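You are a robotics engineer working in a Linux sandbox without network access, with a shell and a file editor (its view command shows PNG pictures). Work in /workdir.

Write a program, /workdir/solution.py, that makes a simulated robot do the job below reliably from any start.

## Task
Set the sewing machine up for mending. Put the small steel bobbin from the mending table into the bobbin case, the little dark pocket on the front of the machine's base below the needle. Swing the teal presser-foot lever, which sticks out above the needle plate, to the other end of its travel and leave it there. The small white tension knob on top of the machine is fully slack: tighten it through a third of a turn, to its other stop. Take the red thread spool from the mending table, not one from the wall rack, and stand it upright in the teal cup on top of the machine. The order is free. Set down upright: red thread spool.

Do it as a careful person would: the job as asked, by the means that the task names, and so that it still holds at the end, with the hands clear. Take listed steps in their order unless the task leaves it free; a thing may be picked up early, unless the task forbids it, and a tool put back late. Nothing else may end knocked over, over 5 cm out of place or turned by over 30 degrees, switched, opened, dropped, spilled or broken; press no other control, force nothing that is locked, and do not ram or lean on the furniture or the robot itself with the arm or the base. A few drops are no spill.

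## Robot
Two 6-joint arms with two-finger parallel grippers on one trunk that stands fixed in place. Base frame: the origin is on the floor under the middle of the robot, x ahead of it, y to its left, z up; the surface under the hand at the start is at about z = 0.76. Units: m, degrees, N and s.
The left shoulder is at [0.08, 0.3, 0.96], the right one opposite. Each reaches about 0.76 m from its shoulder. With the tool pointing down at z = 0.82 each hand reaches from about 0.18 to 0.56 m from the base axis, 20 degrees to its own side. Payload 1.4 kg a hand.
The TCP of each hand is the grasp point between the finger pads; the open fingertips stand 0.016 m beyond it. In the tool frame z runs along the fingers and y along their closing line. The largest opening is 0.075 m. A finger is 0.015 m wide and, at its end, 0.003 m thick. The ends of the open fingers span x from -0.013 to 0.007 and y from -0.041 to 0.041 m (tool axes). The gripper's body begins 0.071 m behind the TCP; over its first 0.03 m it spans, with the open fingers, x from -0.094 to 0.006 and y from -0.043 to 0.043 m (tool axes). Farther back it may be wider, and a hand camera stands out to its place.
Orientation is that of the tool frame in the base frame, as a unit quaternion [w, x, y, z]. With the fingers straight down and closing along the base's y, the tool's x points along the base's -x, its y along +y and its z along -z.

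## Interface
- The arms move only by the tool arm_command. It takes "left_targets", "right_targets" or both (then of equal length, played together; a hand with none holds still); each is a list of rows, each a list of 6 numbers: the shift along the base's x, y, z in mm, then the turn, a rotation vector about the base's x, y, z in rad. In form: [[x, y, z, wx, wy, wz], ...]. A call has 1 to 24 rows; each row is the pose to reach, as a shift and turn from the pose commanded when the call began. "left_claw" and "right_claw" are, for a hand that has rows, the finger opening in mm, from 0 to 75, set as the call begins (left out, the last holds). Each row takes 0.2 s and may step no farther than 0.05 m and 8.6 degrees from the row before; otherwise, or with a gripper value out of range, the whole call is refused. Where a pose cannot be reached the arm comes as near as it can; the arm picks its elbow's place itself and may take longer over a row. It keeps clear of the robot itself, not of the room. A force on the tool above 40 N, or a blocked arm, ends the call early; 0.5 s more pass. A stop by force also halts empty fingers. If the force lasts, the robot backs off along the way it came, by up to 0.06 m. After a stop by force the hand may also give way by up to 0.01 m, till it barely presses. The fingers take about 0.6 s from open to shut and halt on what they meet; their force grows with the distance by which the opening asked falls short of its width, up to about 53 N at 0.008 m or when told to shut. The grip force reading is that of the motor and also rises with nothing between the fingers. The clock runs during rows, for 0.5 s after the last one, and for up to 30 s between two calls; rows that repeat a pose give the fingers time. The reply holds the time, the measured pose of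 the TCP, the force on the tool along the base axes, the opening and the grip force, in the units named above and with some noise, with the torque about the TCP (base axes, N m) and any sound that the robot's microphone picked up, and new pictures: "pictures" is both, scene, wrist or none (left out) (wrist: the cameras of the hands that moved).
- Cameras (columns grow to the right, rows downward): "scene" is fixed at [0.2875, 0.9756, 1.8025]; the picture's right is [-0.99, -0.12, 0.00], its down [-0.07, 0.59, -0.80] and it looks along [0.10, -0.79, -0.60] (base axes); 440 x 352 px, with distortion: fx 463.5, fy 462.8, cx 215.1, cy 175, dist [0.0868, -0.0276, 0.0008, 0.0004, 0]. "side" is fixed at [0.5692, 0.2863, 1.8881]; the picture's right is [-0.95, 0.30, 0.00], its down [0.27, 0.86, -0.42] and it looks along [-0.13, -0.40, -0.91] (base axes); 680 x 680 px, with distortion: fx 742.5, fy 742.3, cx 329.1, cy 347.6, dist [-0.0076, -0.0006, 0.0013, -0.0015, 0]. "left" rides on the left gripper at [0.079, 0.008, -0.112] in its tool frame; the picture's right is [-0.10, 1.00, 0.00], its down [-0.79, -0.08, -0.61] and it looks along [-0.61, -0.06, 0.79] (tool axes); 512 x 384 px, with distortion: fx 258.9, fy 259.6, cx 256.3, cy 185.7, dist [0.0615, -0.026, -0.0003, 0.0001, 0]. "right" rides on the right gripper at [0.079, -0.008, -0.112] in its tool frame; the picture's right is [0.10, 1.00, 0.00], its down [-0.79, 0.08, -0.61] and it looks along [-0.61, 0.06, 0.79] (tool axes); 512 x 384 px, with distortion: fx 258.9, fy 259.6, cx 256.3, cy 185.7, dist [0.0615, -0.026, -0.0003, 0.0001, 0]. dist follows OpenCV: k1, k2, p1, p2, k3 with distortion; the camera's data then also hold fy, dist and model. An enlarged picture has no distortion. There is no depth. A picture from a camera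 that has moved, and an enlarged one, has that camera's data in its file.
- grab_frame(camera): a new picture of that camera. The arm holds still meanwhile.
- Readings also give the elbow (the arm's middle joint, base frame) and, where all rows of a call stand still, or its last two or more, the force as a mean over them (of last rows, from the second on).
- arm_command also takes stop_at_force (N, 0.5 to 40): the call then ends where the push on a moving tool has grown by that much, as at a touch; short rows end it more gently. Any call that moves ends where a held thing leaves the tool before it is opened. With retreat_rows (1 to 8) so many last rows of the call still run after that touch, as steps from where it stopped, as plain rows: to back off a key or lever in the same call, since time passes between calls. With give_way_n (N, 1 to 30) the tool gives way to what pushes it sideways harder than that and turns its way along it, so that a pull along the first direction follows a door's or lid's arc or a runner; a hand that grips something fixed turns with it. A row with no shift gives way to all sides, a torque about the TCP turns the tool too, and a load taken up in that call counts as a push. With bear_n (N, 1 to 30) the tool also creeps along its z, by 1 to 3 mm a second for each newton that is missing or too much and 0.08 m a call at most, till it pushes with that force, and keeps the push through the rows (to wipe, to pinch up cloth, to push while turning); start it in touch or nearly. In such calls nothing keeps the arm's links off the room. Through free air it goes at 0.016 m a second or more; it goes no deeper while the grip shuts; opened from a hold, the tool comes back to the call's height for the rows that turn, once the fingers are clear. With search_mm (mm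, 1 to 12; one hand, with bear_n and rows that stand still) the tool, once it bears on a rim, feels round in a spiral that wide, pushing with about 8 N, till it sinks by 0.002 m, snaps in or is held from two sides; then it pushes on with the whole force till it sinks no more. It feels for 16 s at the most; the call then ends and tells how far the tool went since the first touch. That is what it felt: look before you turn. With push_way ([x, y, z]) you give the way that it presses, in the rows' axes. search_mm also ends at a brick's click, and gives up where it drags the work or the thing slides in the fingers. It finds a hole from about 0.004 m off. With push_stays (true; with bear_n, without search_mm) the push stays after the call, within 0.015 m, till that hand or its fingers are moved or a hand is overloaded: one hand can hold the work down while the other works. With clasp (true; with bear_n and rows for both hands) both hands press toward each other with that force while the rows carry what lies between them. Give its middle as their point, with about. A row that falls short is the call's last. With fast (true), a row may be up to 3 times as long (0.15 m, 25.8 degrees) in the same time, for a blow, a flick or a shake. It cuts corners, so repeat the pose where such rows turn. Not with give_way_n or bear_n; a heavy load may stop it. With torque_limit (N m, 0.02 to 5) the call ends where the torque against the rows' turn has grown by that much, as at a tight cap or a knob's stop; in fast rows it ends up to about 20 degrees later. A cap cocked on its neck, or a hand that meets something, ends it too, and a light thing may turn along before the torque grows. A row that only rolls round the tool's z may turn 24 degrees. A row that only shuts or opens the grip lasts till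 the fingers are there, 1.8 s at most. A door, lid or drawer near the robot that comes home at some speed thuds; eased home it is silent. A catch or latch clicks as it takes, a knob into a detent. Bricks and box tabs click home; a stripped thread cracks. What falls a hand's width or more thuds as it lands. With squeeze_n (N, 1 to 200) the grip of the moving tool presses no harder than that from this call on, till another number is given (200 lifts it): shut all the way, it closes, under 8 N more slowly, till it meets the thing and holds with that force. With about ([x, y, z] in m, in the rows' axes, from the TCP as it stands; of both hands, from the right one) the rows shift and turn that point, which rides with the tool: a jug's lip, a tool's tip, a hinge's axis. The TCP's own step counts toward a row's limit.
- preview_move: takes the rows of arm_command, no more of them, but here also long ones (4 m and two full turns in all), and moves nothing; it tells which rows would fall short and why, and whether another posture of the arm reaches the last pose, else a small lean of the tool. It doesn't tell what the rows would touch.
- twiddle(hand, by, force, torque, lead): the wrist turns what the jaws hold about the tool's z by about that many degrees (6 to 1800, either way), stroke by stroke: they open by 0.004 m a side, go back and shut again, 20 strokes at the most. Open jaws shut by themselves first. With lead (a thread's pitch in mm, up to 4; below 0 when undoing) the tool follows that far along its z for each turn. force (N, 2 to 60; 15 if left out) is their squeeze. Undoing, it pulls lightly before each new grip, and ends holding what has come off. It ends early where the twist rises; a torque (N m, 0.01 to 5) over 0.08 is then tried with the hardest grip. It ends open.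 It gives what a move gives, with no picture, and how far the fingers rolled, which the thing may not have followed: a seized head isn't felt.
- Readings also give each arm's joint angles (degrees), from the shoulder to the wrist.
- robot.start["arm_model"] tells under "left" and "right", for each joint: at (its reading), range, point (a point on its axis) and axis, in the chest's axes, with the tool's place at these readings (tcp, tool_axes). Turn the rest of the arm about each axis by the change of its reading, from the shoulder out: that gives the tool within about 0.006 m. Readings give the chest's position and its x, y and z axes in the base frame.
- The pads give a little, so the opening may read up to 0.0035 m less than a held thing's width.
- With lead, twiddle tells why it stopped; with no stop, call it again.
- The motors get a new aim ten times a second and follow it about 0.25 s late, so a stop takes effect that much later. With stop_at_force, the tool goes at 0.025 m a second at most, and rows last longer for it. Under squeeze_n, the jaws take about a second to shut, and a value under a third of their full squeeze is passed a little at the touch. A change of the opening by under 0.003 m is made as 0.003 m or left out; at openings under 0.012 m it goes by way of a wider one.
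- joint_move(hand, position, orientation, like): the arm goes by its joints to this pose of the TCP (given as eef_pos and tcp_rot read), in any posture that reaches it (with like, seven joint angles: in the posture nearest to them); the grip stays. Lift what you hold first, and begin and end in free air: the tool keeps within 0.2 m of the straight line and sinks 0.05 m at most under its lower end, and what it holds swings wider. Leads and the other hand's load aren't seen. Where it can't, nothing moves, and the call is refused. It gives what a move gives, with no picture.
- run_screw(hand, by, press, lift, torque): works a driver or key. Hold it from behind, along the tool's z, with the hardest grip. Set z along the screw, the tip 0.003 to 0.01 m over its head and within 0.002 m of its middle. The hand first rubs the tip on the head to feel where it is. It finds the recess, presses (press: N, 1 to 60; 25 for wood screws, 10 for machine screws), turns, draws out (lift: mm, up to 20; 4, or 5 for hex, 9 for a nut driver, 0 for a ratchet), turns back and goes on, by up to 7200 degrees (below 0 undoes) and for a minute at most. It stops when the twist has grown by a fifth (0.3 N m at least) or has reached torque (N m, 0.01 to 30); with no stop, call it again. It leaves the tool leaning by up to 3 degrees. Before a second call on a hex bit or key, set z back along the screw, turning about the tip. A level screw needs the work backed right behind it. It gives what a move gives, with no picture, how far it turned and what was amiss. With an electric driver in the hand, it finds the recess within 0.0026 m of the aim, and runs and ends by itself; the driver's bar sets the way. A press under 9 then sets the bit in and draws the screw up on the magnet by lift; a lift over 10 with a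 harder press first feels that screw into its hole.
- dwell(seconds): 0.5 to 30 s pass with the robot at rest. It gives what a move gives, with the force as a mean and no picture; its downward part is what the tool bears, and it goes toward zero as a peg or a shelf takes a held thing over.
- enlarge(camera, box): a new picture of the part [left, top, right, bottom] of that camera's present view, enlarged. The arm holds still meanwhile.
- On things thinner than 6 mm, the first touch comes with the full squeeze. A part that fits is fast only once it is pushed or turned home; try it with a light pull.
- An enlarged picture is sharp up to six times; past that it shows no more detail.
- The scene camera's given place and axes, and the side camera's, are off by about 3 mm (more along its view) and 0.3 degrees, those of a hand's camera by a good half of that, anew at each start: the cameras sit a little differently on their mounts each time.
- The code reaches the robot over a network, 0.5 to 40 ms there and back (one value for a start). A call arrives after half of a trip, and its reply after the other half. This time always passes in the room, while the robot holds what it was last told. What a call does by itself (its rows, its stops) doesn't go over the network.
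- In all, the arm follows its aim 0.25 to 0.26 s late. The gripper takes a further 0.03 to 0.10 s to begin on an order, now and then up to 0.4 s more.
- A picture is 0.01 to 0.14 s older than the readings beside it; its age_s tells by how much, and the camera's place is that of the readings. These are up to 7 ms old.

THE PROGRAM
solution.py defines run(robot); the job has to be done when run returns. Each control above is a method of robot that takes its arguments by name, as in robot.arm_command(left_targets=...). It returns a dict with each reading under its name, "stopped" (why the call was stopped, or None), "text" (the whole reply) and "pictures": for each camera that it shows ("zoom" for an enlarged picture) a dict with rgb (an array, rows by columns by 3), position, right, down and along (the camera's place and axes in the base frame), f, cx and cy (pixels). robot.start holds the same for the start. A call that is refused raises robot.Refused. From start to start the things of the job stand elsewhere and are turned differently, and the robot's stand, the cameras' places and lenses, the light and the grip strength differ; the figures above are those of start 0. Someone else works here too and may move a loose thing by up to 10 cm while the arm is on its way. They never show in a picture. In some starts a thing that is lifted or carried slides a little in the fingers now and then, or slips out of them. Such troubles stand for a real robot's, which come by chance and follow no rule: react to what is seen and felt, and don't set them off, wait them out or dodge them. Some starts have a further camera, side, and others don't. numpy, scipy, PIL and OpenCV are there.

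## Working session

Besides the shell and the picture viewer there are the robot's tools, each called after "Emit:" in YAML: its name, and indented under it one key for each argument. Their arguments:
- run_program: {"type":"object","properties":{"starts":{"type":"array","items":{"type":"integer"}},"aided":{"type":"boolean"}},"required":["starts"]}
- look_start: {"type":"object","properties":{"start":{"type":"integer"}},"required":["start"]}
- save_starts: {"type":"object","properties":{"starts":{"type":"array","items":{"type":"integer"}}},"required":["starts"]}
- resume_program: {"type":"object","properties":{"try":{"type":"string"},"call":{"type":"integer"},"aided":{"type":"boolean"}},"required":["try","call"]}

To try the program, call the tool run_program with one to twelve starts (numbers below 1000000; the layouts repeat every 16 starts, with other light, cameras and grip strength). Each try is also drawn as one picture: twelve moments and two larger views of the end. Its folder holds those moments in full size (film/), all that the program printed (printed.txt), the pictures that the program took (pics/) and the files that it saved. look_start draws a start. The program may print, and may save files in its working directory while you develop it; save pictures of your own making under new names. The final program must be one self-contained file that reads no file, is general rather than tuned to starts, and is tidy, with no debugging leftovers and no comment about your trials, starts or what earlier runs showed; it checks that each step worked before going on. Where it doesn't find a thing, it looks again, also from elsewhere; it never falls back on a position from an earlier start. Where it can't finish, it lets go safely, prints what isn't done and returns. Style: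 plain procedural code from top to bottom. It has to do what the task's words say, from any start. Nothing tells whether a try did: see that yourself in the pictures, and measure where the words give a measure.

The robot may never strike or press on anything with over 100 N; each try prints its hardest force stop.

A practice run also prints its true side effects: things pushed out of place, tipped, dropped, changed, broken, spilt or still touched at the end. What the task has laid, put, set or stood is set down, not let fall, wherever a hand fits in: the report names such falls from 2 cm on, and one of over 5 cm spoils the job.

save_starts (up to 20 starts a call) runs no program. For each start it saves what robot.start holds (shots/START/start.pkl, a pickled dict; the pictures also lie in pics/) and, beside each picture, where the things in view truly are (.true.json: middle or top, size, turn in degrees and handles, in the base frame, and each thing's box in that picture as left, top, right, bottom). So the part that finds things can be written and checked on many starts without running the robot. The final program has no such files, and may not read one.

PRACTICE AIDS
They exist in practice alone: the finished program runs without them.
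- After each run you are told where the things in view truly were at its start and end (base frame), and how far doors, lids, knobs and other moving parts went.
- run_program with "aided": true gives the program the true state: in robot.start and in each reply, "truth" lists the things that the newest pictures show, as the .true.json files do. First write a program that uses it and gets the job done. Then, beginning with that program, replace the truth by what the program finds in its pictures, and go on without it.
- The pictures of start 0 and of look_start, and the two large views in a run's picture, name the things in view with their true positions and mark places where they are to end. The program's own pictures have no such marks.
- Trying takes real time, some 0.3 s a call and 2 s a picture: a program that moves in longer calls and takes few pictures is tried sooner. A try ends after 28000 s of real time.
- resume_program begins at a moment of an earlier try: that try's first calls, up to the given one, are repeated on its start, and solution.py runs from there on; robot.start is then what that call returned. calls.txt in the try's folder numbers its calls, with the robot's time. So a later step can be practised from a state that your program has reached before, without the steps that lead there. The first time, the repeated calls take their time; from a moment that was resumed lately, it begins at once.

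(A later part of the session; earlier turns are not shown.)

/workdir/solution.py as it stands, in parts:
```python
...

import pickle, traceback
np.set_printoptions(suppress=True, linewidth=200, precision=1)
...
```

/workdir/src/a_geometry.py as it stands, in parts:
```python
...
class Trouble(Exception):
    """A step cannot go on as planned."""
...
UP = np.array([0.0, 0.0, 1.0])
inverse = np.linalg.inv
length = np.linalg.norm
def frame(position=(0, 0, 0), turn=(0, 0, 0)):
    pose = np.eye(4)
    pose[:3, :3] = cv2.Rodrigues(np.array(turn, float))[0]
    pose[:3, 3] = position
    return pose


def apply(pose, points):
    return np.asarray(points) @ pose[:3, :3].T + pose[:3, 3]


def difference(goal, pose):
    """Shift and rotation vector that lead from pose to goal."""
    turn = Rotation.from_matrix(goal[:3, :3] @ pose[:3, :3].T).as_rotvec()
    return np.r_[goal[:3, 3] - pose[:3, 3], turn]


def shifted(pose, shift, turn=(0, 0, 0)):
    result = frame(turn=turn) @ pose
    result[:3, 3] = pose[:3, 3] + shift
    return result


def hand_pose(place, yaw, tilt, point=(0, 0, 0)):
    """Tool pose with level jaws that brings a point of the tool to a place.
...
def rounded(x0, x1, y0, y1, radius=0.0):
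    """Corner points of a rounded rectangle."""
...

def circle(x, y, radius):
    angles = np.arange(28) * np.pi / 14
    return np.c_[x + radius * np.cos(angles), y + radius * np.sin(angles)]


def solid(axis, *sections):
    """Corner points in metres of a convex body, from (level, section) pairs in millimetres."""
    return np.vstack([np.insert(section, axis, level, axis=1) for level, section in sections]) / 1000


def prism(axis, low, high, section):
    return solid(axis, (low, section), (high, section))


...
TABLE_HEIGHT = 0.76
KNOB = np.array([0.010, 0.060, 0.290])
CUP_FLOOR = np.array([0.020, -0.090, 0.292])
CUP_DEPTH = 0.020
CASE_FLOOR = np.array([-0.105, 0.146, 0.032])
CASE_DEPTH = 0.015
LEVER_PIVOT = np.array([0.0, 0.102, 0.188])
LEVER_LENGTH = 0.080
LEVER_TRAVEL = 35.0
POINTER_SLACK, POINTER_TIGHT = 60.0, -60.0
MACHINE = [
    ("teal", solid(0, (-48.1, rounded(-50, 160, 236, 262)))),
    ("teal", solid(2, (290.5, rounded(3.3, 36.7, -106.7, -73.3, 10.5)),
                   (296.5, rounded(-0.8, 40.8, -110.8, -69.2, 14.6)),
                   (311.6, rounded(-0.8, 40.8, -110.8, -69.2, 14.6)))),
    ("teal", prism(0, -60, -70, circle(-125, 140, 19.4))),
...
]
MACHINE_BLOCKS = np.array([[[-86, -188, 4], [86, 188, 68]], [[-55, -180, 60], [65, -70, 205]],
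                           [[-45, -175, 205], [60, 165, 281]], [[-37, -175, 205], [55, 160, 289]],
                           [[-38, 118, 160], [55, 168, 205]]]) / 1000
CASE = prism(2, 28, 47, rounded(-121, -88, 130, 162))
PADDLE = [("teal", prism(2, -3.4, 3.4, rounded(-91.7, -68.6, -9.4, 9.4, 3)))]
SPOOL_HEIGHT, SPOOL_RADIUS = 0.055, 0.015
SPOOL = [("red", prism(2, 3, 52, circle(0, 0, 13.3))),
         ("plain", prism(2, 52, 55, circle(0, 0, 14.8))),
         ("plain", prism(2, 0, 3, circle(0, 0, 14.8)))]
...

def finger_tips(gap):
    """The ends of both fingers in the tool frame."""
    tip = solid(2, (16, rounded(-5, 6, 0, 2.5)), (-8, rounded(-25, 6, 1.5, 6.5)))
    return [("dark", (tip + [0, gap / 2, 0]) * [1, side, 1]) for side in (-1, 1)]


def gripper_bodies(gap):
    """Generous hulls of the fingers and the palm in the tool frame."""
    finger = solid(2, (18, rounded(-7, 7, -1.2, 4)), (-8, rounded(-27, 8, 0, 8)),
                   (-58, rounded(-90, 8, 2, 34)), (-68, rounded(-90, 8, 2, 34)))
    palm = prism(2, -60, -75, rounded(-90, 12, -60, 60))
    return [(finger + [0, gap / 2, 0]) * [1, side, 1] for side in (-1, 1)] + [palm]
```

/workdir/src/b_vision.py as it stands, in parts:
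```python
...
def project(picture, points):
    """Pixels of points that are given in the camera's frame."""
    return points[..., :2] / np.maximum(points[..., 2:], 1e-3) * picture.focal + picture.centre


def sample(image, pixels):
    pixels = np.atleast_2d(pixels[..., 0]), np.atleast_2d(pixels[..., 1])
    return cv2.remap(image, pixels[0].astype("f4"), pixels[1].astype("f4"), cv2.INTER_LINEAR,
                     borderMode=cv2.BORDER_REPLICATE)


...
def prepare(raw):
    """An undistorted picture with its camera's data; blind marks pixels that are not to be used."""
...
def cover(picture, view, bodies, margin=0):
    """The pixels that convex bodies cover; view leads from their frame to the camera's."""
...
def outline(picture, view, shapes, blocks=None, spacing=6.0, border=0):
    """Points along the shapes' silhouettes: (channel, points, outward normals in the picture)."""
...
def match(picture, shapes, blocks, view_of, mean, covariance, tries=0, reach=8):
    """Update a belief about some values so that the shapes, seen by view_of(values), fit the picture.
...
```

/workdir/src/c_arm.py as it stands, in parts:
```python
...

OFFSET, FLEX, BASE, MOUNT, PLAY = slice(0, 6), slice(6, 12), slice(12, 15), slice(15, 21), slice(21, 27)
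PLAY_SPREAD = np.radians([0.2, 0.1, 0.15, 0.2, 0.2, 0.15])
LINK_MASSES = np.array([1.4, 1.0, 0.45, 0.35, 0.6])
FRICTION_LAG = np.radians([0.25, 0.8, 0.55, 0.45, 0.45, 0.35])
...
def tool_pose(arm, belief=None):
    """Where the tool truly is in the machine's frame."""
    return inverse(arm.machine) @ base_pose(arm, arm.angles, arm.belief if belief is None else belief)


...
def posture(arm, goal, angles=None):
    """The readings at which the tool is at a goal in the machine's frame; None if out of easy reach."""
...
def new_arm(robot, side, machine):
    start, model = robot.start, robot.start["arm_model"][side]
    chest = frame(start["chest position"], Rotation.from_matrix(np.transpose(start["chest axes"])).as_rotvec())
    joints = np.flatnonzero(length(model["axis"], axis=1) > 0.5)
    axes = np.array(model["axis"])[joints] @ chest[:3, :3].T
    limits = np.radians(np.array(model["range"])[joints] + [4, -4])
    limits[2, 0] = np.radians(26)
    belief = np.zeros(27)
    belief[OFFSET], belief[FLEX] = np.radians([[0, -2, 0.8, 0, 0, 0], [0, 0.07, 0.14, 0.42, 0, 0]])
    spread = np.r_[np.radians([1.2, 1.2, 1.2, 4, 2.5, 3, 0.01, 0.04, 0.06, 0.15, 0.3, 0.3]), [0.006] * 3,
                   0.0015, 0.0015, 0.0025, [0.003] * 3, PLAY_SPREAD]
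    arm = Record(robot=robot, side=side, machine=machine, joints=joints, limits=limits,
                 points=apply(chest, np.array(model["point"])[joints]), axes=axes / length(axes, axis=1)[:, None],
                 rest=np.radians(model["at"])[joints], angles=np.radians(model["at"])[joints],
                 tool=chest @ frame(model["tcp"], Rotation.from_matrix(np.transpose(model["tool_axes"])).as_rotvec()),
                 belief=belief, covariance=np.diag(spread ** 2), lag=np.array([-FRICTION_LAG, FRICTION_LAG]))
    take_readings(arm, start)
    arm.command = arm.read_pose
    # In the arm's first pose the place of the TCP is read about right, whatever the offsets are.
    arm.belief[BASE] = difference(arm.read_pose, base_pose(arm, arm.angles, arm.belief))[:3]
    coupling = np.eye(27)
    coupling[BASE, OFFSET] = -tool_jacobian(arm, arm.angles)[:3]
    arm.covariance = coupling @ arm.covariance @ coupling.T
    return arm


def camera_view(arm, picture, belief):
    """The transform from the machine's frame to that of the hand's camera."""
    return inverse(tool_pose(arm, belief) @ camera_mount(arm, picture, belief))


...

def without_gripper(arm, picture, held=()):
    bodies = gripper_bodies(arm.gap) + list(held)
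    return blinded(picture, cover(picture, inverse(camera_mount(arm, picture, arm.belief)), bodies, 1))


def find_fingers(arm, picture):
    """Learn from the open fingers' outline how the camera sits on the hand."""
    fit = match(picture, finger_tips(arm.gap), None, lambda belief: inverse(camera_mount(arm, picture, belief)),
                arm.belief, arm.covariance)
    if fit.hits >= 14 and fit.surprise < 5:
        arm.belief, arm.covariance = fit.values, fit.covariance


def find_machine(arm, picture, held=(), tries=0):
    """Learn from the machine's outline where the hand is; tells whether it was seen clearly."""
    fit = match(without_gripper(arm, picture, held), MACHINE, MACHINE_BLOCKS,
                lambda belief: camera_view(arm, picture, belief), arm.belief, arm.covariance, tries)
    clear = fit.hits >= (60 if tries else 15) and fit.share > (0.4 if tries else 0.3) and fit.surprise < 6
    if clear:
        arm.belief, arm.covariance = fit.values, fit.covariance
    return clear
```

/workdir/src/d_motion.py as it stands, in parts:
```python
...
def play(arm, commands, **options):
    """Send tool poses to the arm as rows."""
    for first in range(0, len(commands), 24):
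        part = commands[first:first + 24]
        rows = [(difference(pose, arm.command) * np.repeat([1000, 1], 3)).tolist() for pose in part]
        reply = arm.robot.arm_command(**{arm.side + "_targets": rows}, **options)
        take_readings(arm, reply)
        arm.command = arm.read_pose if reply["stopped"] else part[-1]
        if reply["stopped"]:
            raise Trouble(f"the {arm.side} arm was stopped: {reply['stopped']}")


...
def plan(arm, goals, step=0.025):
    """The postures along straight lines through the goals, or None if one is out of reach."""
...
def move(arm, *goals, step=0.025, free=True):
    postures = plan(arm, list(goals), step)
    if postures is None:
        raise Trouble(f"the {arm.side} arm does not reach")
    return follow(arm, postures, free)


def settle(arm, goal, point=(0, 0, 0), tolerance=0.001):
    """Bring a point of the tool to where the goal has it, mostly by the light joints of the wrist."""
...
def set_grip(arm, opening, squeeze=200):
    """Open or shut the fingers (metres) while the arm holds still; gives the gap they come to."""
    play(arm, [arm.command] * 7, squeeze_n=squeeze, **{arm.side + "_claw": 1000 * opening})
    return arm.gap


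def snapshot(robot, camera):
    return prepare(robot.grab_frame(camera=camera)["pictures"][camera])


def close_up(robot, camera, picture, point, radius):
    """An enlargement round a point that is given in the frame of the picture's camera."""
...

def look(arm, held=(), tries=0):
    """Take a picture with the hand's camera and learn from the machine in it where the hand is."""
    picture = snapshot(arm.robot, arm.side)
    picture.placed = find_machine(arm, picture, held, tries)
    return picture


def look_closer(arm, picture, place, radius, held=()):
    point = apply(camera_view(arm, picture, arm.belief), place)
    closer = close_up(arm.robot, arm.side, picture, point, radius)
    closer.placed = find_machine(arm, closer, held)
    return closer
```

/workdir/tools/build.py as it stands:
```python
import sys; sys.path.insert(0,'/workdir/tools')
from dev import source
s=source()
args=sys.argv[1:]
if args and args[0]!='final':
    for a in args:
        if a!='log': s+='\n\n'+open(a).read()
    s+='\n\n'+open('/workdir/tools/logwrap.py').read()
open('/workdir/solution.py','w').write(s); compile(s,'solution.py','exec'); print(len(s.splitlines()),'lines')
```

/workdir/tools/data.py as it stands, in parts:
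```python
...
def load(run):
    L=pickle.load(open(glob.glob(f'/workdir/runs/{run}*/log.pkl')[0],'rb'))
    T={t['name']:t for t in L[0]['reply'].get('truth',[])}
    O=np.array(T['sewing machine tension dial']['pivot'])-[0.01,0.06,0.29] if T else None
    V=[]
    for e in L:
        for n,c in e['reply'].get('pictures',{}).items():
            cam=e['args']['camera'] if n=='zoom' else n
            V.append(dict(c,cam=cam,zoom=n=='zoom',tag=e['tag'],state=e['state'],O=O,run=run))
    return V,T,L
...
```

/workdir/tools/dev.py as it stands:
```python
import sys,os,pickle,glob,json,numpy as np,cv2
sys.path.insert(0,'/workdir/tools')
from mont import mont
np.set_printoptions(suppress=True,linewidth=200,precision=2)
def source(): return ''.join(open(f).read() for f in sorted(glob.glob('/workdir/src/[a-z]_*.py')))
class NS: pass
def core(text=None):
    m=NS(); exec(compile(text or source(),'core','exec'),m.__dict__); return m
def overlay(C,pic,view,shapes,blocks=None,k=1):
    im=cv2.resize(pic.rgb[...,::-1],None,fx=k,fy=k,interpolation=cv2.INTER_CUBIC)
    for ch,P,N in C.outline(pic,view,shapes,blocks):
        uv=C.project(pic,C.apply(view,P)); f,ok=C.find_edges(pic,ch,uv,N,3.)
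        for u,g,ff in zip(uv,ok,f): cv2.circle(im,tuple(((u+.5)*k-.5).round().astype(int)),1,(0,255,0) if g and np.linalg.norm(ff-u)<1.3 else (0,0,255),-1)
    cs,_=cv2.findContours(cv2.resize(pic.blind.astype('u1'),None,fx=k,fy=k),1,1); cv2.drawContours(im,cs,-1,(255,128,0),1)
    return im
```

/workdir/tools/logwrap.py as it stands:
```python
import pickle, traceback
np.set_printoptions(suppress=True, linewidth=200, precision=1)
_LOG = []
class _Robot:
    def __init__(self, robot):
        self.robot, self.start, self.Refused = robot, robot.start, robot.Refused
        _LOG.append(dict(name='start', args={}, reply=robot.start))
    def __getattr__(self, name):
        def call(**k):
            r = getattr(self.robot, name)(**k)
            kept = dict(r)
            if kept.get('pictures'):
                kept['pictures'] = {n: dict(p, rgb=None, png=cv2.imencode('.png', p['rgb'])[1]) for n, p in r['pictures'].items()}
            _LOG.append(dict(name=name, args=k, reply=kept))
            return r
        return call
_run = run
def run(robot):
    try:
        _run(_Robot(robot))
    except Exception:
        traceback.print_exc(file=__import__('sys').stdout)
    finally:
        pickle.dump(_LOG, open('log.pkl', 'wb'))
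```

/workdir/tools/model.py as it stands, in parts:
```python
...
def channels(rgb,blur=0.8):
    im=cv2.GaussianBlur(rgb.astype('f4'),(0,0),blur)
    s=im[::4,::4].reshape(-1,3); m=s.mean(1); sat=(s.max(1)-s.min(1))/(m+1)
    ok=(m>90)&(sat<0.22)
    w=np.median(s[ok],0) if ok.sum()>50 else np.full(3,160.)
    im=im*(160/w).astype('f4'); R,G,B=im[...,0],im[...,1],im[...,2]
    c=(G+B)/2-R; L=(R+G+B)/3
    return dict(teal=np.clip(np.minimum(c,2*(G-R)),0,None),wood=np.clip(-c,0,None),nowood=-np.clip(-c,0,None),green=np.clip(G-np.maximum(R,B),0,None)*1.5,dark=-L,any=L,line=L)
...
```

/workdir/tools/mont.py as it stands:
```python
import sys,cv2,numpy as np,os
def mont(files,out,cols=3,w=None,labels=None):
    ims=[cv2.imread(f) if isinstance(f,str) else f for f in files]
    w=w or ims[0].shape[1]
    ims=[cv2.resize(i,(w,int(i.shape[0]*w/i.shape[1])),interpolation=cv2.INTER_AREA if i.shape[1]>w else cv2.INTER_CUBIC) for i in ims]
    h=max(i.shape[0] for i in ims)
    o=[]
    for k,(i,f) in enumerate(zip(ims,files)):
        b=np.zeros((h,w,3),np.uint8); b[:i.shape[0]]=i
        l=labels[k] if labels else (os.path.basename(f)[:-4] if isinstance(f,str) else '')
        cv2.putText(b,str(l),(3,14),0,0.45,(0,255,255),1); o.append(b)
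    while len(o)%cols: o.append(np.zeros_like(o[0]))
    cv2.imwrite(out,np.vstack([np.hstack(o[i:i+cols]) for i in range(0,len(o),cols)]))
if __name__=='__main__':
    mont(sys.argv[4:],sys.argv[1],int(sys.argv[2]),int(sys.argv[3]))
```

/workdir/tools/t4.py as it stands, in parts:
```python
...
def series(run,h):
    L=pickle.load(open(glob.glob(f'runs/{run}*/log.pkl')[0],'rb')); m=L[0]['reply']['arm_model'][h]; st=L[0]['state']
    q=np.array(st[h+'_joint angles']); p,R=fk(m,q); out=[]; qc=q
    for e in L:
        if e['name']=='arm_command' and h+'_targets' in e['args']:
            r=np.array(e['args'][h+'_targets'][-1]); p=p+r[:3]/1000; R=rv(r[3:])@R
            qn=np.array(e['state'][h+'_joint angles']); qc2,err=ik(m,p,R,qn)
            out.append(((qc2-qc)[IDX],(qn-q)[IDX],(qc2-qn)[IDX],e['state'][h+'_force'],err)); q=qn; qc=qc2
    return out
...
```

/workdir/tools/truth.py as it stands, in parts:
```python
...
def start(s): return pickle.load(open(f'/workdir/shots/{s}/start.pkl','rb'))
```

View /workdir/tmp/m.png

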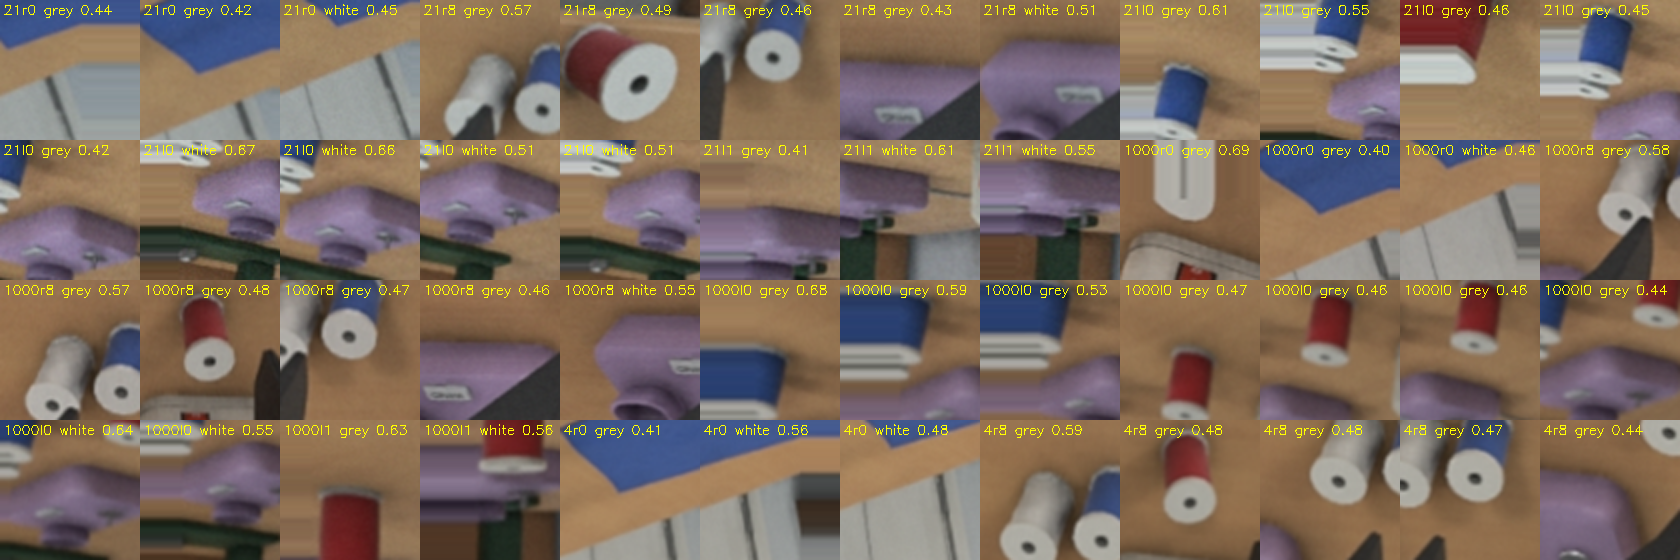

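```bash
cd /workdir && python3 - <<'E'
s=open('src/a_geometry.py').read()
i=s.index("SPOOL_HEIGHT, SPOOL_RADIUS"); j=s.index("def finger_tips")
s=s[:i]+'''SPOOL = Record(name="red spool", colour="red", height=0.055, radius=0.015, spot=(0.025, 0.013),
               shapes=[("red", prism(2, 3, 52, circle(0, 0, 13.3))),
                       ("plain", prism(2, 52, 55, circle(0, 0, 14.8))),
                       ("plain", prism(2, 0, 3, circle(0, 0, 14.8)))],
               grip_height=0.040, grip_point=(0, 0, 0.003), opening=0.060, widths=(0.022, 0.032),
               floor=CUP_FLOOR, depth=CUP_DEPTH)
BOBBIN = Record(name="bobbin", colour="grey", height=0.0115, radius=0.0103, spot=(0.0115, 0.0103),
                shapes=[("plain", prism(2, 0, 11.5, circle(0, 0, 10.3)))],
                grip_height=0.003, grip_point=(0.006, 0, 0.016), opening=0.045, widths=(0.013, 0.023),
                floor=CASE_FLOOR, depth=CASE_DEPTH)
TIP = (0.006, 0, 0.016)


'''+s[j:]
s=s.replace('''MACHINE_BLOCKS = ''','''MACHINE_BLOCKS = ''')
open('src/a_geometry.py','w').write(s)

s=open('src/c_arm.py').read()
s=s.replace("""OFFSET, FLEX, BASE, MOUNT, PLAY = slice(0, 6), slice(6, 12), slice(12, 15), slice(15, 21), slice(21, 27)
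""","""OFFSET, FLEX, BASE, MOUNT, PLAY = slice(0, 6), slice(6, 12), slice(12, 15), slice(15, 21), slice(21, 27)
THING = slice(27, 30)
""")
s=s.replace("belief = np.zeros(27)","belief = np.zeros(30)").replace("np.eye(27)","np.eye(30)").replace("[0.003] * 3, PLAY_SPREAD]","[0.003] * 3, PLAY_SPREAD, [1] * 3]")
s=s.replace("lag=np.array([-FRICTION_LAG, FRICTION_LAG]))","lag=np.array([-FRICTION_LAG, FRICTION_LAG]),\n                 load=None)")
s=s.replace("""def without_gripper(arm, picture, held=()):
    bodies = gripper_bodies(arm.gap) + list(held)
""","""def without_gripper(arm, picture, more=()):
    bodies = gripper_bodies(arm.gap) + list(more)
""")
s=s.replace("def find_machine(arm, picture, held=(), tries=0):","def find_machine(arm, picture, tries=0):")
s=s.replace("""    fit = match(without_gripper(arm, picture, held), MACHINE""","""    held = [apply(arm.load.pose, bulk(arm.load.thing, 0.003))] if arm.load else []
    fit = match(without_gripper(arm, picture, held), MACHINE""")
s=s.replace("    arm.command = arm.read_pose\n","    arm.command = arm.read_pose\n    arm.rest_pose = shifted(arm.read_pose, (-0.05, 0, 0.1), (0, -0.35, 0))\n")
open('src/c_arm.py','w').write(s)

s=open('src/d_motion.py').read()
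s=s.replace("def look(arm, held=(), tries=0):","def look(arm, tries=0):").replace("find_machine(arm, picture, held, tries)","find_machine(arm, picture, tries)")
s=s.replace("radius, held=()):","radius):").replace("find_machine(arm, closer, held)","find_machine(arm, closer)")
open('src/d_motion.py','w').write(s)
s=open('src/a_geometry.py').read()
s=s.replace("def finger_tips",'''def bulk(thing, margin):
    """The hull of a loose thing with a margin round it."""
    return prism(2, -1000 * margin, 1000 * (thing.height + margin), circle(0, 0, 1000 * (thing.radius + margin)))


def finger_tips''')
open('src/a_geometry.py','w').write(s)
E
cat > src/e_table.py <<'E'


# ---------------------------------------------------------------- finding loose things on the table

CELL = 0.002
TABLE_GRID = np.stack(np.meshgrid(np.arange(-0.36, -0.07, CELL), np.arange(-0.44, 0.48, CELL), [0.0],
                                  indexing="ij"), -1)[:, :, 0]


def coloured(picture, colour):
    """The pixels that are red, grey or white."""
    light = picture.channels["seam"] + 5
    if colour == "red":
        return picture.channels["red"] > 0.4 * light
    return (-picture.channels["plain"] < 0.22 * light) & (light > (135 if colour == "white" else 30))


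def spots(picture, view, colour, height, radius, least):
    """Places on the table over which a round spot of a colour lies at that height, the clearest first."""
    pixels = project(picture, apply(view, TABLE_GRID + height * UP))
    machine = cover(picture, view, [body for _, body in MACHINE] + [CASE], 1)
    seen = 1 - sample(np.maximum(picture.blind, machine), pixels)
    found = sample(coloured(picture, colour).astype("f4"), pixels) * seen
    span = np.arange(-15, 16) * CELL / radius
    distance = np.hypot(*np.meshgrid(span, span))
    disc, ring = distance < 0.85, abs(distance - 1.55) < 0.25
    disc_found, disc_seen, ring_found, ring_seen = (cv2.filter2D(image, -1, kernel / kernel.sum())
                                                    for kernel in (disc, ring) for image in (found, seen))
    score = disc_found / (disc_seen + 0.01) - ring_found / (ring_seen + 0.01)
    score = cv2.GaussianBlur(score * (disc_seen > 0.7) * (ring_seen > 0.4), (0, 0), 1)
    peaks = (score > least) & (score == cv2.dilate(score, np.ones((21, 21), "u1")))
    return TABLE_GRID[peaks][np.argsort(-score[peaks])]


def on_table(values):
    """The pose of a thing that stands on the table."""
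    return frame((values[0], values[1], 0))


def search_picture(robot, camera, picture, view, thing, hide=lambda picture: picture):
    """The place of a thing, if an enlargement of one of the likely spots shows its outline."""
    for place in spots(hide(picture), view, thing.colour, *thing.spot, 0.45)[:4]:
        middle = apply(view, place + thing.spot[0] * UP)
        closer = hide(close_up(robot, camera, picture, middle, 0.06))
        closer_view = inverse(closer.pose) @ picture.pose @ view
        spread = np.diag([0.3 * thing.height] * 2 + [1]) ** 2
        fit = match(closer, thing.shapes, None, lambda values: closer_view @ on_table(values), place, spread, 3000, 5)
        print("  candidate", camera, thing.name, place * 1000, fit.values * 1000, fit.hits, round(fit.share, 2))
        if fit.share > 0.5 and fit.hits >= 10:
            return fit.values
    return None


def survey(arm, thing):
    """Look over the table for a thing; gives its place and the boxes of what else stands about."""
    sign = 1 if arm.side == "left" else -1
    place, boxes = None, []
    for y, yaw in ((0.13, 0), (0.0, -20), (0.23, 0), (-0.1, -30), (0.08, 25)):
        pose = hand_pose((-0.26, sign * y + 0.02, 0.2), sign * yaw, 15)
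        if plan(arm, [pose]) is None:
            continue
        move(arm, pose)
        for camera in [arm.side] + fixed_cameras(arm.robot):
            if camera == arm.side:
                picture = look(arm)
                view, hide = camera_view(arm, picture, arm.belief), lambda picture: without_gripper(arm, picture)
            else:
                picture = snapshot(arm.robot, camera)
                view, hide = inverse(picture.pose) @ arm.machine, lambda picture: picture
            for other, colour in ((SPOOL, "white"), (BOBBIN, "grey")):
                boxes += [[spot - other.radius * (1 - UP), spot + other.radius * (1 - UP) + other.height * UP]
                          for spot in spots(hide(picture), view, colour, other.height, other.radius, 0.7)]
            if place is None:
                place = search_picture(arm.robot, camera, picture, view, thing, hide)
        if place is not None:
            return place, [box for box in boxes if length(np.mean(box, 0)[:2] - place[:2]) > 0.022]
    raise Trouble(f"the {thing.name} is not to be seen on the table")


def fixed_cameras(robot):
    return [camera for camera in ("side", "scene") if camera in robot.start["pictures"]]


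def track(arm, thing, tries=0):
    """Refine the belief about the hand and a thing on the table; tells whether the thing is still there."""
    picture = look(arm)
    middle = apply(on_table(arm.belief[THING]), thing.height / 2 * UP)
    closer = without_gripper(arm, look_closer(arm, picture, middle, 0.02 + thing.height / 2))
    fit = match(closer, thing.shapes, None, lambda belief: camera_view(arm, closer, belief) @ on_table(belief[THING]),
                arm.belief, arm.covariance, tries, 10)
    there = fit.share > 0.45 and fit.hits >= 8 and fit.surprise < 5
    print("  track", thing.name, fit.values[THING][:2] * 1000, fit.hits, round(fit.share, 2), round(fit.surprise, 1), picture.placed)
    if there:
        arm.belief, arm.covariance = fit.values, fit.covariance
    return there
E
cat > src/f_job.py <<'E'


# ---------------------------------------------------------------- getting ready

def find_machine_frame(robot):
    """The machine's frame in the base frame."""
    ahead, spread = np.array([0.64, -0.03, TABLE_HEIGHT, 0]), np.diag([0.06, 0.1, 0.004, 0.12]) ** 2
    for tries in (20000, 30000, 45000, 60000):
        for camera in fixed_cameras(robot):
            picture = snapshot(robot, camera)
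            fit = match(picture, MACHINE, MACHINE_BLOCKS,
                        lambda values: inverse(picture.pose) @ frame(values[:3], values[3] * UP), ahead, spread, tries, 5)
            if fit.hits >= 50 and fit.share > 0.42:
                return frame(fit.values[:3], fit.values[3] * UP)
    raise Trouble("the sewing machine is not to be seen")


def heading(arm, place):
    """The direction from the arm's shoulder to a place, in degrees."""
    way = place - apply(inverse(arm.machine), arm.points[0])
    return np.degrees(np.arctan2(way[1], way[0]))


def standby(arm, height=0.25, tilt=42):
    """A pose in free air in front of the machine."""
    place = np.array([-0.25, 0.14 if arm.side == "left" else -0.07, height])
    return hand_pose(place, 0.7 * heading(arm, place), tilt)


def park(arm):
    move(arm, inverse(arm.machine) @ arm.rest_pose)


def calibrate(arm):
    """Show the machine to the hand's camera from a few poses."""
    seen = 0
    for height, tilt in ((0.25, 42), (0.32, 58), (0.2, 30), (0.27, 35), (0.22, 50)):
        move(arm, standby(arm, height, tilt))
        seen += look(arm, 0 if seen else 20000).placed
        if seen == 2:
            return
    raise Trouble(f"the {arm.side} camera does not make out the machine")


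def backed(pose, back, up):
    """The pose drawn back from where the fingers point, and raised."""
    way = pose[:3, 2] * (1 - UP)
    return shifted(pose, up * UP - back * way / length(way))


# ---------------------------------------------------------------- the tension knob

def knob_pose(yaw, tilt):
    way = frame(turn=np.radians(yaw) * UP)[:3, 0]
    return hand_pose(KNOB + 0.005 * way + 0.004 * UP, yaw, tilt, TIP)


def knob_stroke(arm):
    """The widest clockwise stroke round the knob that the arm manages: (worth, tilt, first yaw, last yaw)."""
    options = [(0, 0, 0, 0)]
    yaws = np.arange(35, -36, -5) if arm.side == "left" else np.arange(45, -26, -5)
    for tilt in (60, 66, 72, 78, 84):
        reached = [yaw for yaw in yaws if posture(arm, shifted(knob_pose(yaw, tilt), 0.025 * UP)) is not None]
        if reached:
            options.append((reached[0] - reached[-1] - 0.3 * (tilt - 60), tilt, reached[0], reached[-1]))
    return max(options)


def turn_knob(arms):
    arm = max(arms, key=knob_stroke)
    _, tilt, first, last = knob_stroke(arm)
    print("knob", arm.side, tilt, first, last)
    facing = np.clip(heading(arm, KNOB), last, first)
    hover = backed(knob_pose(facing, tilt), 0.07, 0.025)
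    move(arm, standby(arm), backed(hover, 0.06, 0.02))
    DEV_KNOB(arm, facing)
    set_grip(arm, 0.05)
    left = POINTER_SLACK - POINTER_TIGHT + 20
    while left > 0:
        move(arm, hover)
        look_closer(arm, look(arm), KNOB, 0.09)
        move(arm, backed(knob_pose(facing, tilt), 0.015, 0.02))
        move(arm, *[shifted(knob_pose(yaw, tilt), 0.02 * UP) for yaw in np.linspace(facing, first, 5)])
        look(arm)
        move(arm, knob_pose(first, tilt), step=0.005)
        settle(arm, knob_pose(first, tilt), TIP, 0.0015)
        look(arm)
        print("  gap", set_grip(arm, 0, 10))
        end = max(last, first - left)
        behind = move(arm, *[knob_pose(yaw, tilt) for yaw in np.linspace(first, end, 16)], free=False)
        print("  turned", first - end, "behind", np.degrees(behind), difference(knob_pose(end, tilt), tool_pose(arm)) * [1000, 1000, 1000, 57, 57, 57], arm.gap)
        left -= first - end
        set_grip(arm, 0.05)
        move(arm, shifted(knob_pose(end, tilt), 0.022 * UP), step=0.008)
        move(arm, hover, backed(hover, 0.06, 0.02))
        DEV_KNOB(arm, facing)
    move(arm, standby(arm))
    park(arm)


def DEV_KNOB(arm, facing):
    here = tool_pose(arm)
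    for up in (0.1, 0.085, 0.07):
        pose = backed(hand_pose(KNOB, facing, 55), 0.09, up)
        if plan(arm, [pose]) is not None:
            move(arm, pose)
            look_closer(arm, look(arm), KNOB + 0.015 * UP, 0.03)
            move(arm, here)
            break
    for camera in fixed_cameras(arm.robot):
        picture = snapshot(arm.robot, camera)
        close_up(arm.robot, camera, picture, apply(inverse(picture.pose) @ arm.machine, KNOB), 0.03)


# ---------------------------------------------------------------- the presser-foot lever

def lever_frame(angle):
    return frame(LEVER_PIVOT, (0, -np.radians(angle), 0))


def lever_angle(arm, expected):
    """How far the lever is swung down, in degrees; None if it is not made out."""
    picture = look(arm)
    closer = look_closer(arm, picture, apply(lever_frame(expected), (-LEVER_LENGTH, 0, 0)), 0.06)
    view = camera_view(arm, closer, arm.belief)
    fit = match(without_gripper(arm, closer), PADDLE, None, lambda values: view @ frame(values[1:]) @ lever_frame(values[0]),
                np.array([expected, 0, 0, 0]), np.diag([20, 0.001, 0.001, 0.001]) ** 2, 3000, 5)
    print("  lever", fit.values * [1, 1000, 1000, 1000], fit.hits, round(fit.share, 2))
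    return fit.values[0] if fit.share > 0.5 else None


def swing_lever(arm):
    def pressing(angle, above=0.0):
        return hand_pose(apply(lever_frame(angle), (-LEVER_LENGTH, 0, 0.0034 + above)), -10, 60, TIP)
    watching = backed(pressing(0), 0.07, 0.03)
    move(arm, standby(arm), watching)
    set_grip(arm, 0, 20)
    for beyond in (4, 7, 10):
        lever_angle(arm, 0)
        move(arm, pressing(0, 0.012))
        settle(arm, pressing(0, 0.012), TIP, 0.002)
        behind = move(arm, *map(pressing, np.linspace(0, LEVER_TRAVEL + beyond, 14)), step=0.006, free=False)
        print("  behind", np.degrees(behind), difference(pressing(LEVER_TRAVEL + beyond), tool_pose(arm))[:3] * 1000)
        move(arm, backed(pressing(LEVER_TRAVEL, 0.015), 0.02, 0), watching)
        angle = lever_angle(arm, LEVER_TRAVEL)
        if angle is not None and angle > LEVER_TRAVEL - 2.5:
            return move(arm, standby(arm))
    raise Trouble("the lever did not go to its end")


# ---------------------------------------------------------------- the spool and the bobbin

def clearance(pose, opening, boxes):
    """The least distance between the hand with its camera and some boxes."""
    camera = solid(0, (-10, rounded(-15, 15, -170, -140)), (95, rounded(-22, 22, -140, -100)))
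    parts = np.linspace(0, 1, 9)[:, None, None, None]
    points = np.vstack([(body * parts + body[:, None] * (1 - parts)).reshape(-1, 3)
                        for body in gripper_bodies(opening) + [camera]])
    points, boxes = apply(pose, points), np.array(boxes)
    return length(np.maximum(0, np.maximum(boxes[:, :1] - points, points - boxes[:, 1:])), axis=2).min()


def grasp_pose(arm, thing, yaw, tilt):
    return hand_pose(apply(on_table(arm.belief[THING]), thing.grip_height * UP), yaw, tilt, thing.grip_point)


APPROACH = ((0.05, 0.085), (0.03, 0.035), (0.0, 0.0))


def best_yaw(arm, thing, tilt, boxes):
    """The heading from which the hand gets at the thing with room to spare."""
    boxes = boxes + list(MACHINE_BLOCKS) + [[CASE.min(0), CASE.max(0)]]
    natural, options = heading(arm, on_table(arm.belief[THING])[:3, 3]), []
    for offset in range(-70, 71, 5):
        poses = [backed(grasp_pose(arm, thing, natural + offset, tilt), *offsets) for offsets in APPROACH]
        if all(posture(arm, pose) is not None for pose in poses):
            room = min(clearance(pose, thing.opening, boxes) for pose in poses)
            options.append((min(room, 0.025) - 0.0001 * abs(offset), room, natural + offset))
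    if not options or max(options)[1] <= 0:
        raise Trouble(f"the hand cannot get at the {thing.name}")
    print("  yaw", natural, max(options))
    return max(options)[2]


def holding(arm):
    least, most = arm.load.thing.widths
    return least < arm.gap < most


def pick_up(arm, thing, tilt):
    """Take a thing from the table; tells whether it is in the hand."""
    set_grip(arm, thing.opening)
    place, boxes = survey(arm, thing)
    arm.belief[THING] = place
    arm.covariance[THING] = arm.covariance[:, THING] = 0
    arm.covariance[THING, THING] = np.diag([0.008, 0.008, 1]) ** 2
    yaw = best_yaw(arm, thing, tilt, boxes)
    for stage, offsets in enumerate(APPROACH):
        move(arm, backed(grasp_pose(arm, thing, yaw, tilt), *offsets), step=0.008 if stage else 0.025)
        if not track(arm, thing, 0 if stage else 3000):
            move(arm, backed(grasp_pose(arm, thing, yaw, tilt), *APPROACH[0]))
            return False
    print("  settle", 1000 * settle(arm, grasp_pose(arm, thing, yaw, tilt), thing.grip_point))
    print("  gap", set_grip(arm, 0, 30))
    pose = inverse(tool_pose(arm)) @ on_table(arm.belief[THING]) @ frame(turn=np.radians(yaw) * UP)
    pose[1, 3] -= apply(pose, thing.grip_height * UP)[1]
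    arm.load = Record(thing=thing, pose=pose)
    DEV_LOAD(arm)
    move(arm, shifted(tool_pose(arm), 0.02 * UP), step=0.006, free=False)
    DEV_LOAD(arm)
    move(arm, shifted(tool_pose(arm), 0.06 * UP))
    return holding(arm)


def DEV_LOAD(arm):
    thing = arm.load.thing
    look_closer(arm, look(arm), apply(tool_pose(arm) @ arm.load.pose, (thing.height / 2 - 0.01) * UP), 0.025 + thing.height / 2)
    print("  load", apply(tool_pose(arm) @ arm.load.pose, np.zeros(3)) * 1000, arm.gap)


def put_in(arm, yaw, tilt, final):
    thing = arm.load.thing

    def over(height):
        return hand_pose(thing.floor + height * UP, yaw, tilt, arm.load.pose[:3, 3])
    near = backed(over(thing.depth), 0.06, 0.03)
    front = near.copy()
    front[0, 3] = min(-0.17, near[0, 3])
    move(arm, front)
    DEV_LOAD(arm)
    move(arm, near)
    DEV_LOAD(arm)
    move(arm, over(thing.depth + 0.012), step=0.012)
    DEV_LOAD(arm)
    print("  settle", 1000 * settle(arm, over(thing.depth + 0.005), arm.load.pose[:3, 3]))
    DEV_LOAD(arm)
    behind = move(arm, over(final), step=0.003, free=False)
    print("  behind", np.degrees(behind))
    DEV_LOAD(arm)
    print("  gap", set_grip(arm, arm.gap + (0.006 if thing is BOBBIN else 0.02)))
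    arm.load = None
    move(arm, backed(tool_pose(arm), 0.0, 0.02), step=0.005, free=False)
    move(arm, near)
    look_closer(arm, look(arm), thing.floor + thing.height / 2 * UP, 0.05)
    move(arm, front, standby(arm))


def place_spool(arm):
    yaw = heading(arm, CUP_FLOOR)
    tilt = next(tilt for tilt in range(56, 90, 2)
                if posture(arm, hand_pose(CUP_FLOOR + 0.085 * UP, yaw, tilt, SPOOL.grip_point)) is not None)
    print("spool", yaw, tilt)
    for _ in range(3):
        if pick_up(arm, SPOOL, min(tilt, 62)):
            put_in(arm, yaw, tilt, -0.001)
            return


def place_bobbin(arm):
    for _ in range(3):
        if pick_up(arm, BOBBIN, 48):
            put_in(arm, -5, 48, 0.007)
            return


def run(robot):
    machine = find_machine_frame(robot)
    left, right = arms = [new_arm(robot, side, machine) for side in ("left", "right")]
    for arm in arms:
        find_fingers(arm, prepare(robot.start["pictures"][arm.side]))
        park(arm)
    for arm in arms:
        calibrate(arm)
        park(arm)
    turn_knob(arms)
    place_spool(right)
    park(right)
    swing_lever(left)
    place_bobbin(left)
    park(left)
E
python3 tools/build.py log
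```

```text
984 lines
```

Emit:
run_program:
  starts: [4]
  aided: true

```text
start 4: the program ran to its end; ended at 180 s after 154 calls; force stops 0; side effects: none; picture: runs/009_start4/film.png
truly, at the start (base frame, m): wound bobbin middle [0.468, -0.094, 0.766], turned -4.0 degrees; sewing machine bobbin case top [0.543, 0.046, 0.792], turned -90.0 degrees; sewing machine foot lever middle [0.589, 0.002, 0.948], turned to 0.0 degrees (shut 0.0, open 35.0); sewing machine tension dial middle [0.658, -0.04, 1.06], turned to 0.0 degrees (shut 0.0, open 120.0); red thread spool middle [0.463, -0.252, 0.787], turned 27.0 degrees; sewing machine spool cup top [0.668, -0.19, 1.052], turned -90.0 degrees; blue thread spool middle [0.448, -0.35, 0.787], turned 0.0 degrees; white thread spool middle [0.458, -0.39, 0.787], turned 0.0 degrees; denim patch middle [0.447, 0.243, 0.761], its own corners [[0.488, 0.166, 0.761], [0.513, 0.292, 0.761], [0.408, 0.319, 0.761], [0.384, 0.193, 0.761]], 100% lying open; sewing machine power switch middle [0.556, -0.25, 0.796], turned to -0.0 degrees (shut 0.0, open 20.0); sewing machine stitch dial middle [0.581, -0.225, 0.9], turned to 0.0 degrees (shut 0.0, open 120.0); bobbin winder spindle middle [0.6, -0.48, 0.8], turned to -0.0 degrees (shut 0.0, open 360.0); sewing machine hand wheel middle [0.658, -0.302, 1.0], turned to -0.0 degrees (shut 0.0, open 360.0); bobbin winder button middle [0.56, -0.52, 0.797], slid to -0.0 (shut 0.0, open 0.003); bobbin winder middle [0.588, -0.52, 0.788], turned -90.0 degrees; sewing machine middle [0.633, -0.1, 0.916], turned -90.0 degrees
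truly, at the end (base frame, m): wound bobbin middle [0.468, -0.094, 0.766], turned -4.0 degrees; sewing machine bobbin case top [0.543, 0.046, 0.792], turned -90.0 degrees; sewing machine foot lever middle [0.6, 0.002, 0.914], turned to 35.0 degrees (shut 0.0, open 35.0); sewing machine tension dial middle [0.658, -0.04, 1.06], turned to 119.9 degrees (shut 0.0, open 120.0); red thread spool middle [0.463, -0.252, 0.787], turned 27.0 degrees; sewing machine spool cup top [0.668, -0.19, 1.052], turned -90.0 degrees; blue thread spool middle [0.448, -0.35, 0.787], turned 0.0 degrees; white thread spool middle [0.458, -0.39, 0.787], turned 0.0 degrees; sewing machine stitch dial middle [0.581, -0.225, 0.9], turned to 0.0 degrees (shut 0.0, open 120.0); denim patch middle [0.447, 0.243, 0.761], its own corners [[0.488, 0.166, 0.761], [0.513, 0.292, 0.761], [0.408, 0.319, 0.761], [0.384, 0.193, 0.761]], 100% lying open; sewing machine power switch middle [0.556, -0.25, 0.796], turned to -0.0 degrees (shut 0.0, open 20.0); sewing machine hand wheel middle [0.658, -0.302, 1.0], turned to -0.0 degrees (shut 0.0, open 360.0); sewing machine start button middle [0.604, 0.048, 0.94], slid to -0.0 (shut 0.0, open 0.003); bobbin winder button middle [0.56, -0.52, 0.797], slid to -0.0 (shut 0.0, open 0.003); bobbin winder spindle middle [0.6, -0.48, 0.8], turned to -0.0 degrees (shut 0.0, open 360.0); sewing machine middle [0.633, -0.1, 0.916], turned -90.0 degrees
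truly, parts that move: sewing machine foot lever turns from 0 (shut) to 35 (open) degrees: 0 at the start, 0 to 35 on the way, 35 at the end; sewing machine tension dial turns from 0 (shut) to 120 (open) degrees: 0 at the start, 0 to 120 on the way, 119.9 at the end; sewing machine power switch turns from 0 (shut) to 20 (open) degrees: -0 at the start, -0 to -0 on the way, -0 at the end; sewing machine stitch dial turns from 0 (shut) to 120 (open) degrees: 0 at the start, 0 to 0 on the way, 0 at the end; bobbin winder spindle turns from 0 (shut) to 360 (open) degrees: -0 at the start, -0 to -0 on the way, -0 at the end; sewing machine hand wheel turns from 0 (shut) to 360 (open) degrees: -0 at the start, -0 to -0 on the way, -0 at the end; bobbin winder button slides from 0 (shut) to 3 (open) mm: -0 at the start, -0 to -0 on the way, -0 at the end; sewing machine start button slides from 0 (shut) to 3 (open) mm: -0 at the start, -0 to -0 on the way, -0 at the end
knob right 84 45 -25
  gap 0.0238
  turned 70 behind [-0.  -0.2  0.3 -1.1 -0.1 -0.7] [ 0.2  0.7  2.7  0.  -0.4  0.2] 0.0237
  gap 0.0237
  turned 70 behind [ 0.2  0.1 -0.3  0.4  0.4  0.1] [-1.4  0.7  0.8 -0.  -0.  -0.3] 0.0237
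spool 10.178803445898291 66
  candidate right red spool [-192. -150.    0.] [-183.8 -151.6   -0. ] 83 0.5
  candidate side red spool [-186. -150.    0.] [-186.1 -153.     0. ] 73 0.52
  yaw 6.527420023756845 (0.024, np.float64(0.027819862241426553), np.float64(-3.4725799762431553))
  track red spool [-188.2 -151.9] 70 0.58 0.3 True
  track red spool [-188.  -151.8] 67 0.33 0.6 True
  candidate right red spool [-194. -150.    0.] [-184.  -151.2   -0. ] 81 0.49
  candidate side red spool [-190. -140.    0.] [-186.2 -153.     0. ] 71 0.51
  yaw 6.5315522378852116 (0.024, np.float64(0.02747966796528706), np.float64(-3.4684477621147884))
  track red spool [-188.2 -151.9] 57 0.52 0.3 True
  track red spool [-188.  -151.9] 66 0.33 0.9 True
  candidate right red spool [-194. -150.    0.] [-183.8 -151.3    0. ] 82 0.49
  candidate side red spool [-186. -150.    0.] [-186.1 -153.     0. ] 74 0.53
  yaw 6.52541080350633 (0.024, np.float64(0.02743846679034554), np.float64(-3.47458919649367))
  track red spool [-188.4 -151.8] 58 0.53 0.3 True
  track red spool [-188.2 -151.8] 65 0.32 0.6 True
  lever [ 0.9 -0.1 -0.4  0.1] 19 0.58
  behind [-0.2  0.5  0.1 -0.  -0.1 -0.3] [ 0.3  2.2 -5.8]
  lever [34.6  0.   0.4 -0.2] 41 0.91
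  candidate left bobbin [-182.   10.    0.] [-178.7    7.1   -0. ] 25 0.62
  yaw -44.11267022030852 (0.025, np.float64(0.05601505864538789), np.float64(-44.11267022030852))
  track bobbin [-177.5    4.3] 33 0.43 0.4 True
  candidate left bobbin [-182.   10.    0.] [-178.7    7.2    0. ] 25 0.62
  yaw -44.10121706649146 (0.025, np.float64(0.05601119814731501), np.float64(-44.10121706649146))
  track bobbin [-178.4    5.5] 34 0.44 0.2 True
  candidate left bobbin [-182.   10.    0.] [-178.7    7.1    0. ] 25 0.62
  yaw -44.109418755777554 (0.025, np.float64(0.055997724332042524), np.float64(-44.109418755777554))
  track bobbin [-178.4    5.7] 31 0.4 0.2 True
```

```bash
cd /workdir && cat > tools/replay.py <<'E'
from dev import *
import io,contextlib
class End(Exception): pass
class Fake:
    class Refused(Exception): pass
    def __init__(s,L): s.L=L; s.i=0; s.start=L[0]['reply']
    def __getattr__(s,name):
        def call(**k):
            s.i+=1
            if s.i>=len(s.L) or s.L[s.i]['name']!=name: raise End('%d %s'%(s.i,name))
            return s.L[s.i]['reply']
        return call
def rundir(run): return sorted(glob.glob(f'/workdir/runs/{run}*'))[0]
def loadlog(run):
    L=pickle.load(open(rundir(run)+'/log.pkl','rb'))
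    for e in L:
        for p in (e['reply'].get('pictures') or {}).values():
            if p['rgb'] is None: p['rgb']=cv2.imdecode(p['png'],1)
    return L
def replay(run,text=None,quiet=True):
    L=loadlog(run); d=rundir(run)
    if text is None:
        f=d+'/solution.py' if os.path.exists(d+'/solution.py') else '/workdir/builds/'+L[0].get('build','last')+'.py'
        text=open(f).read().split('import pickle, traceback')[0]
    C=core(text); F=Fake(L); M=[]; m0=C.match
    def match(picture,shapes,blocks,view_of,mean,cov,*a,**k):
        r=m0(picture,shapes,blocks,view_of,mean,cov,*a,**k)
        M.append(C.Record(call=F.i,who=sys._getframe(1).f_code.co_name,picture=picture,shapes=shapes,blocks=blocks,view=view_of(r.values),view0=view_of(mean),fit=r)); return r
    C.match=match; out=io.StringIO()
    with contextlib.redirect_stdout(out):
        try: C.run(F)
        except End as e: print('END',e)
    if not quiet: print(out.getvalue())
    return C,L,M
def show(C,M,cols=4,w=470,out='/workdir/tmp/m.png',flip=True):
    ims=[overlay(C,m.picture,m.view,m.shapes,m.blocks) for m in M]
    mont([i[::-1,::-1].copy() if flip else i for i in ims],out,cols,w,['%d %s h%d s%.2f'%(m.call,m.who,m.fit.hits,m.fit.share) for m in M])
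def pics(L,calls,cols=4,w=470,out='/workdir/tmp/m.png'):
    ims=[];lab=[]
    for i in calls:
        for n,p in (L[i]['reply'].get('pictures') or {}).items():
            cam=L[i]['args'].get('camera',n); im=p['rgb'][...,::-1]
            ims.append((im[::-1,::-1] if cam in('left','right') else im).copy()); lab.append('%d %s'%(i,cam))
    mont(ims,out,cols,w,lab)
E
ls runs/009_start4; mkdir -p builds; cp solution.py builds/last.py
python3 - <<'E'
s=open('/workdir/tools/build.py').read()
s=s.replace("open('/workdir/solution.py','w')","import time; b=time.strftime('%d%H%M%S'); s=s.replace(\"name='start',\",\"name='start', build='%s',\"%b); open('/workdir/builds/%s.py'%b,'w').write(s)\nopen('/workdir/solution.py','w')")
open('/workdir/tools/build.py','w').write(s)
E
cd tools; python3 - <<'E'
from replay import *
C,L,M=replay('009_start4')
S=[m for m in M if m.who in('track','search_picture','lever_angle')]
show(C,S[:4]+S[12:16])
z=[i for i,e in enumerate(L) if e['name']=='enlarge' and i<75]; print([(i,L[i]['args']['camera']) for i in z])
pics(L,z,6,310,'/workdir/tmp/n.png')
E
```

```text
calls.txt
film
film.png
log.pkl
pics
printed.txt
solution.py
[(17, 'right'), (20, 'side'), (22, 'scene'), (26, 'right'), (41, 'right'), (44, 'side'), (46, 'scene'), (49, 'right'), (62, 'right'), (65, 'side'), (67, 'scene'), (73, 'right')]
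```

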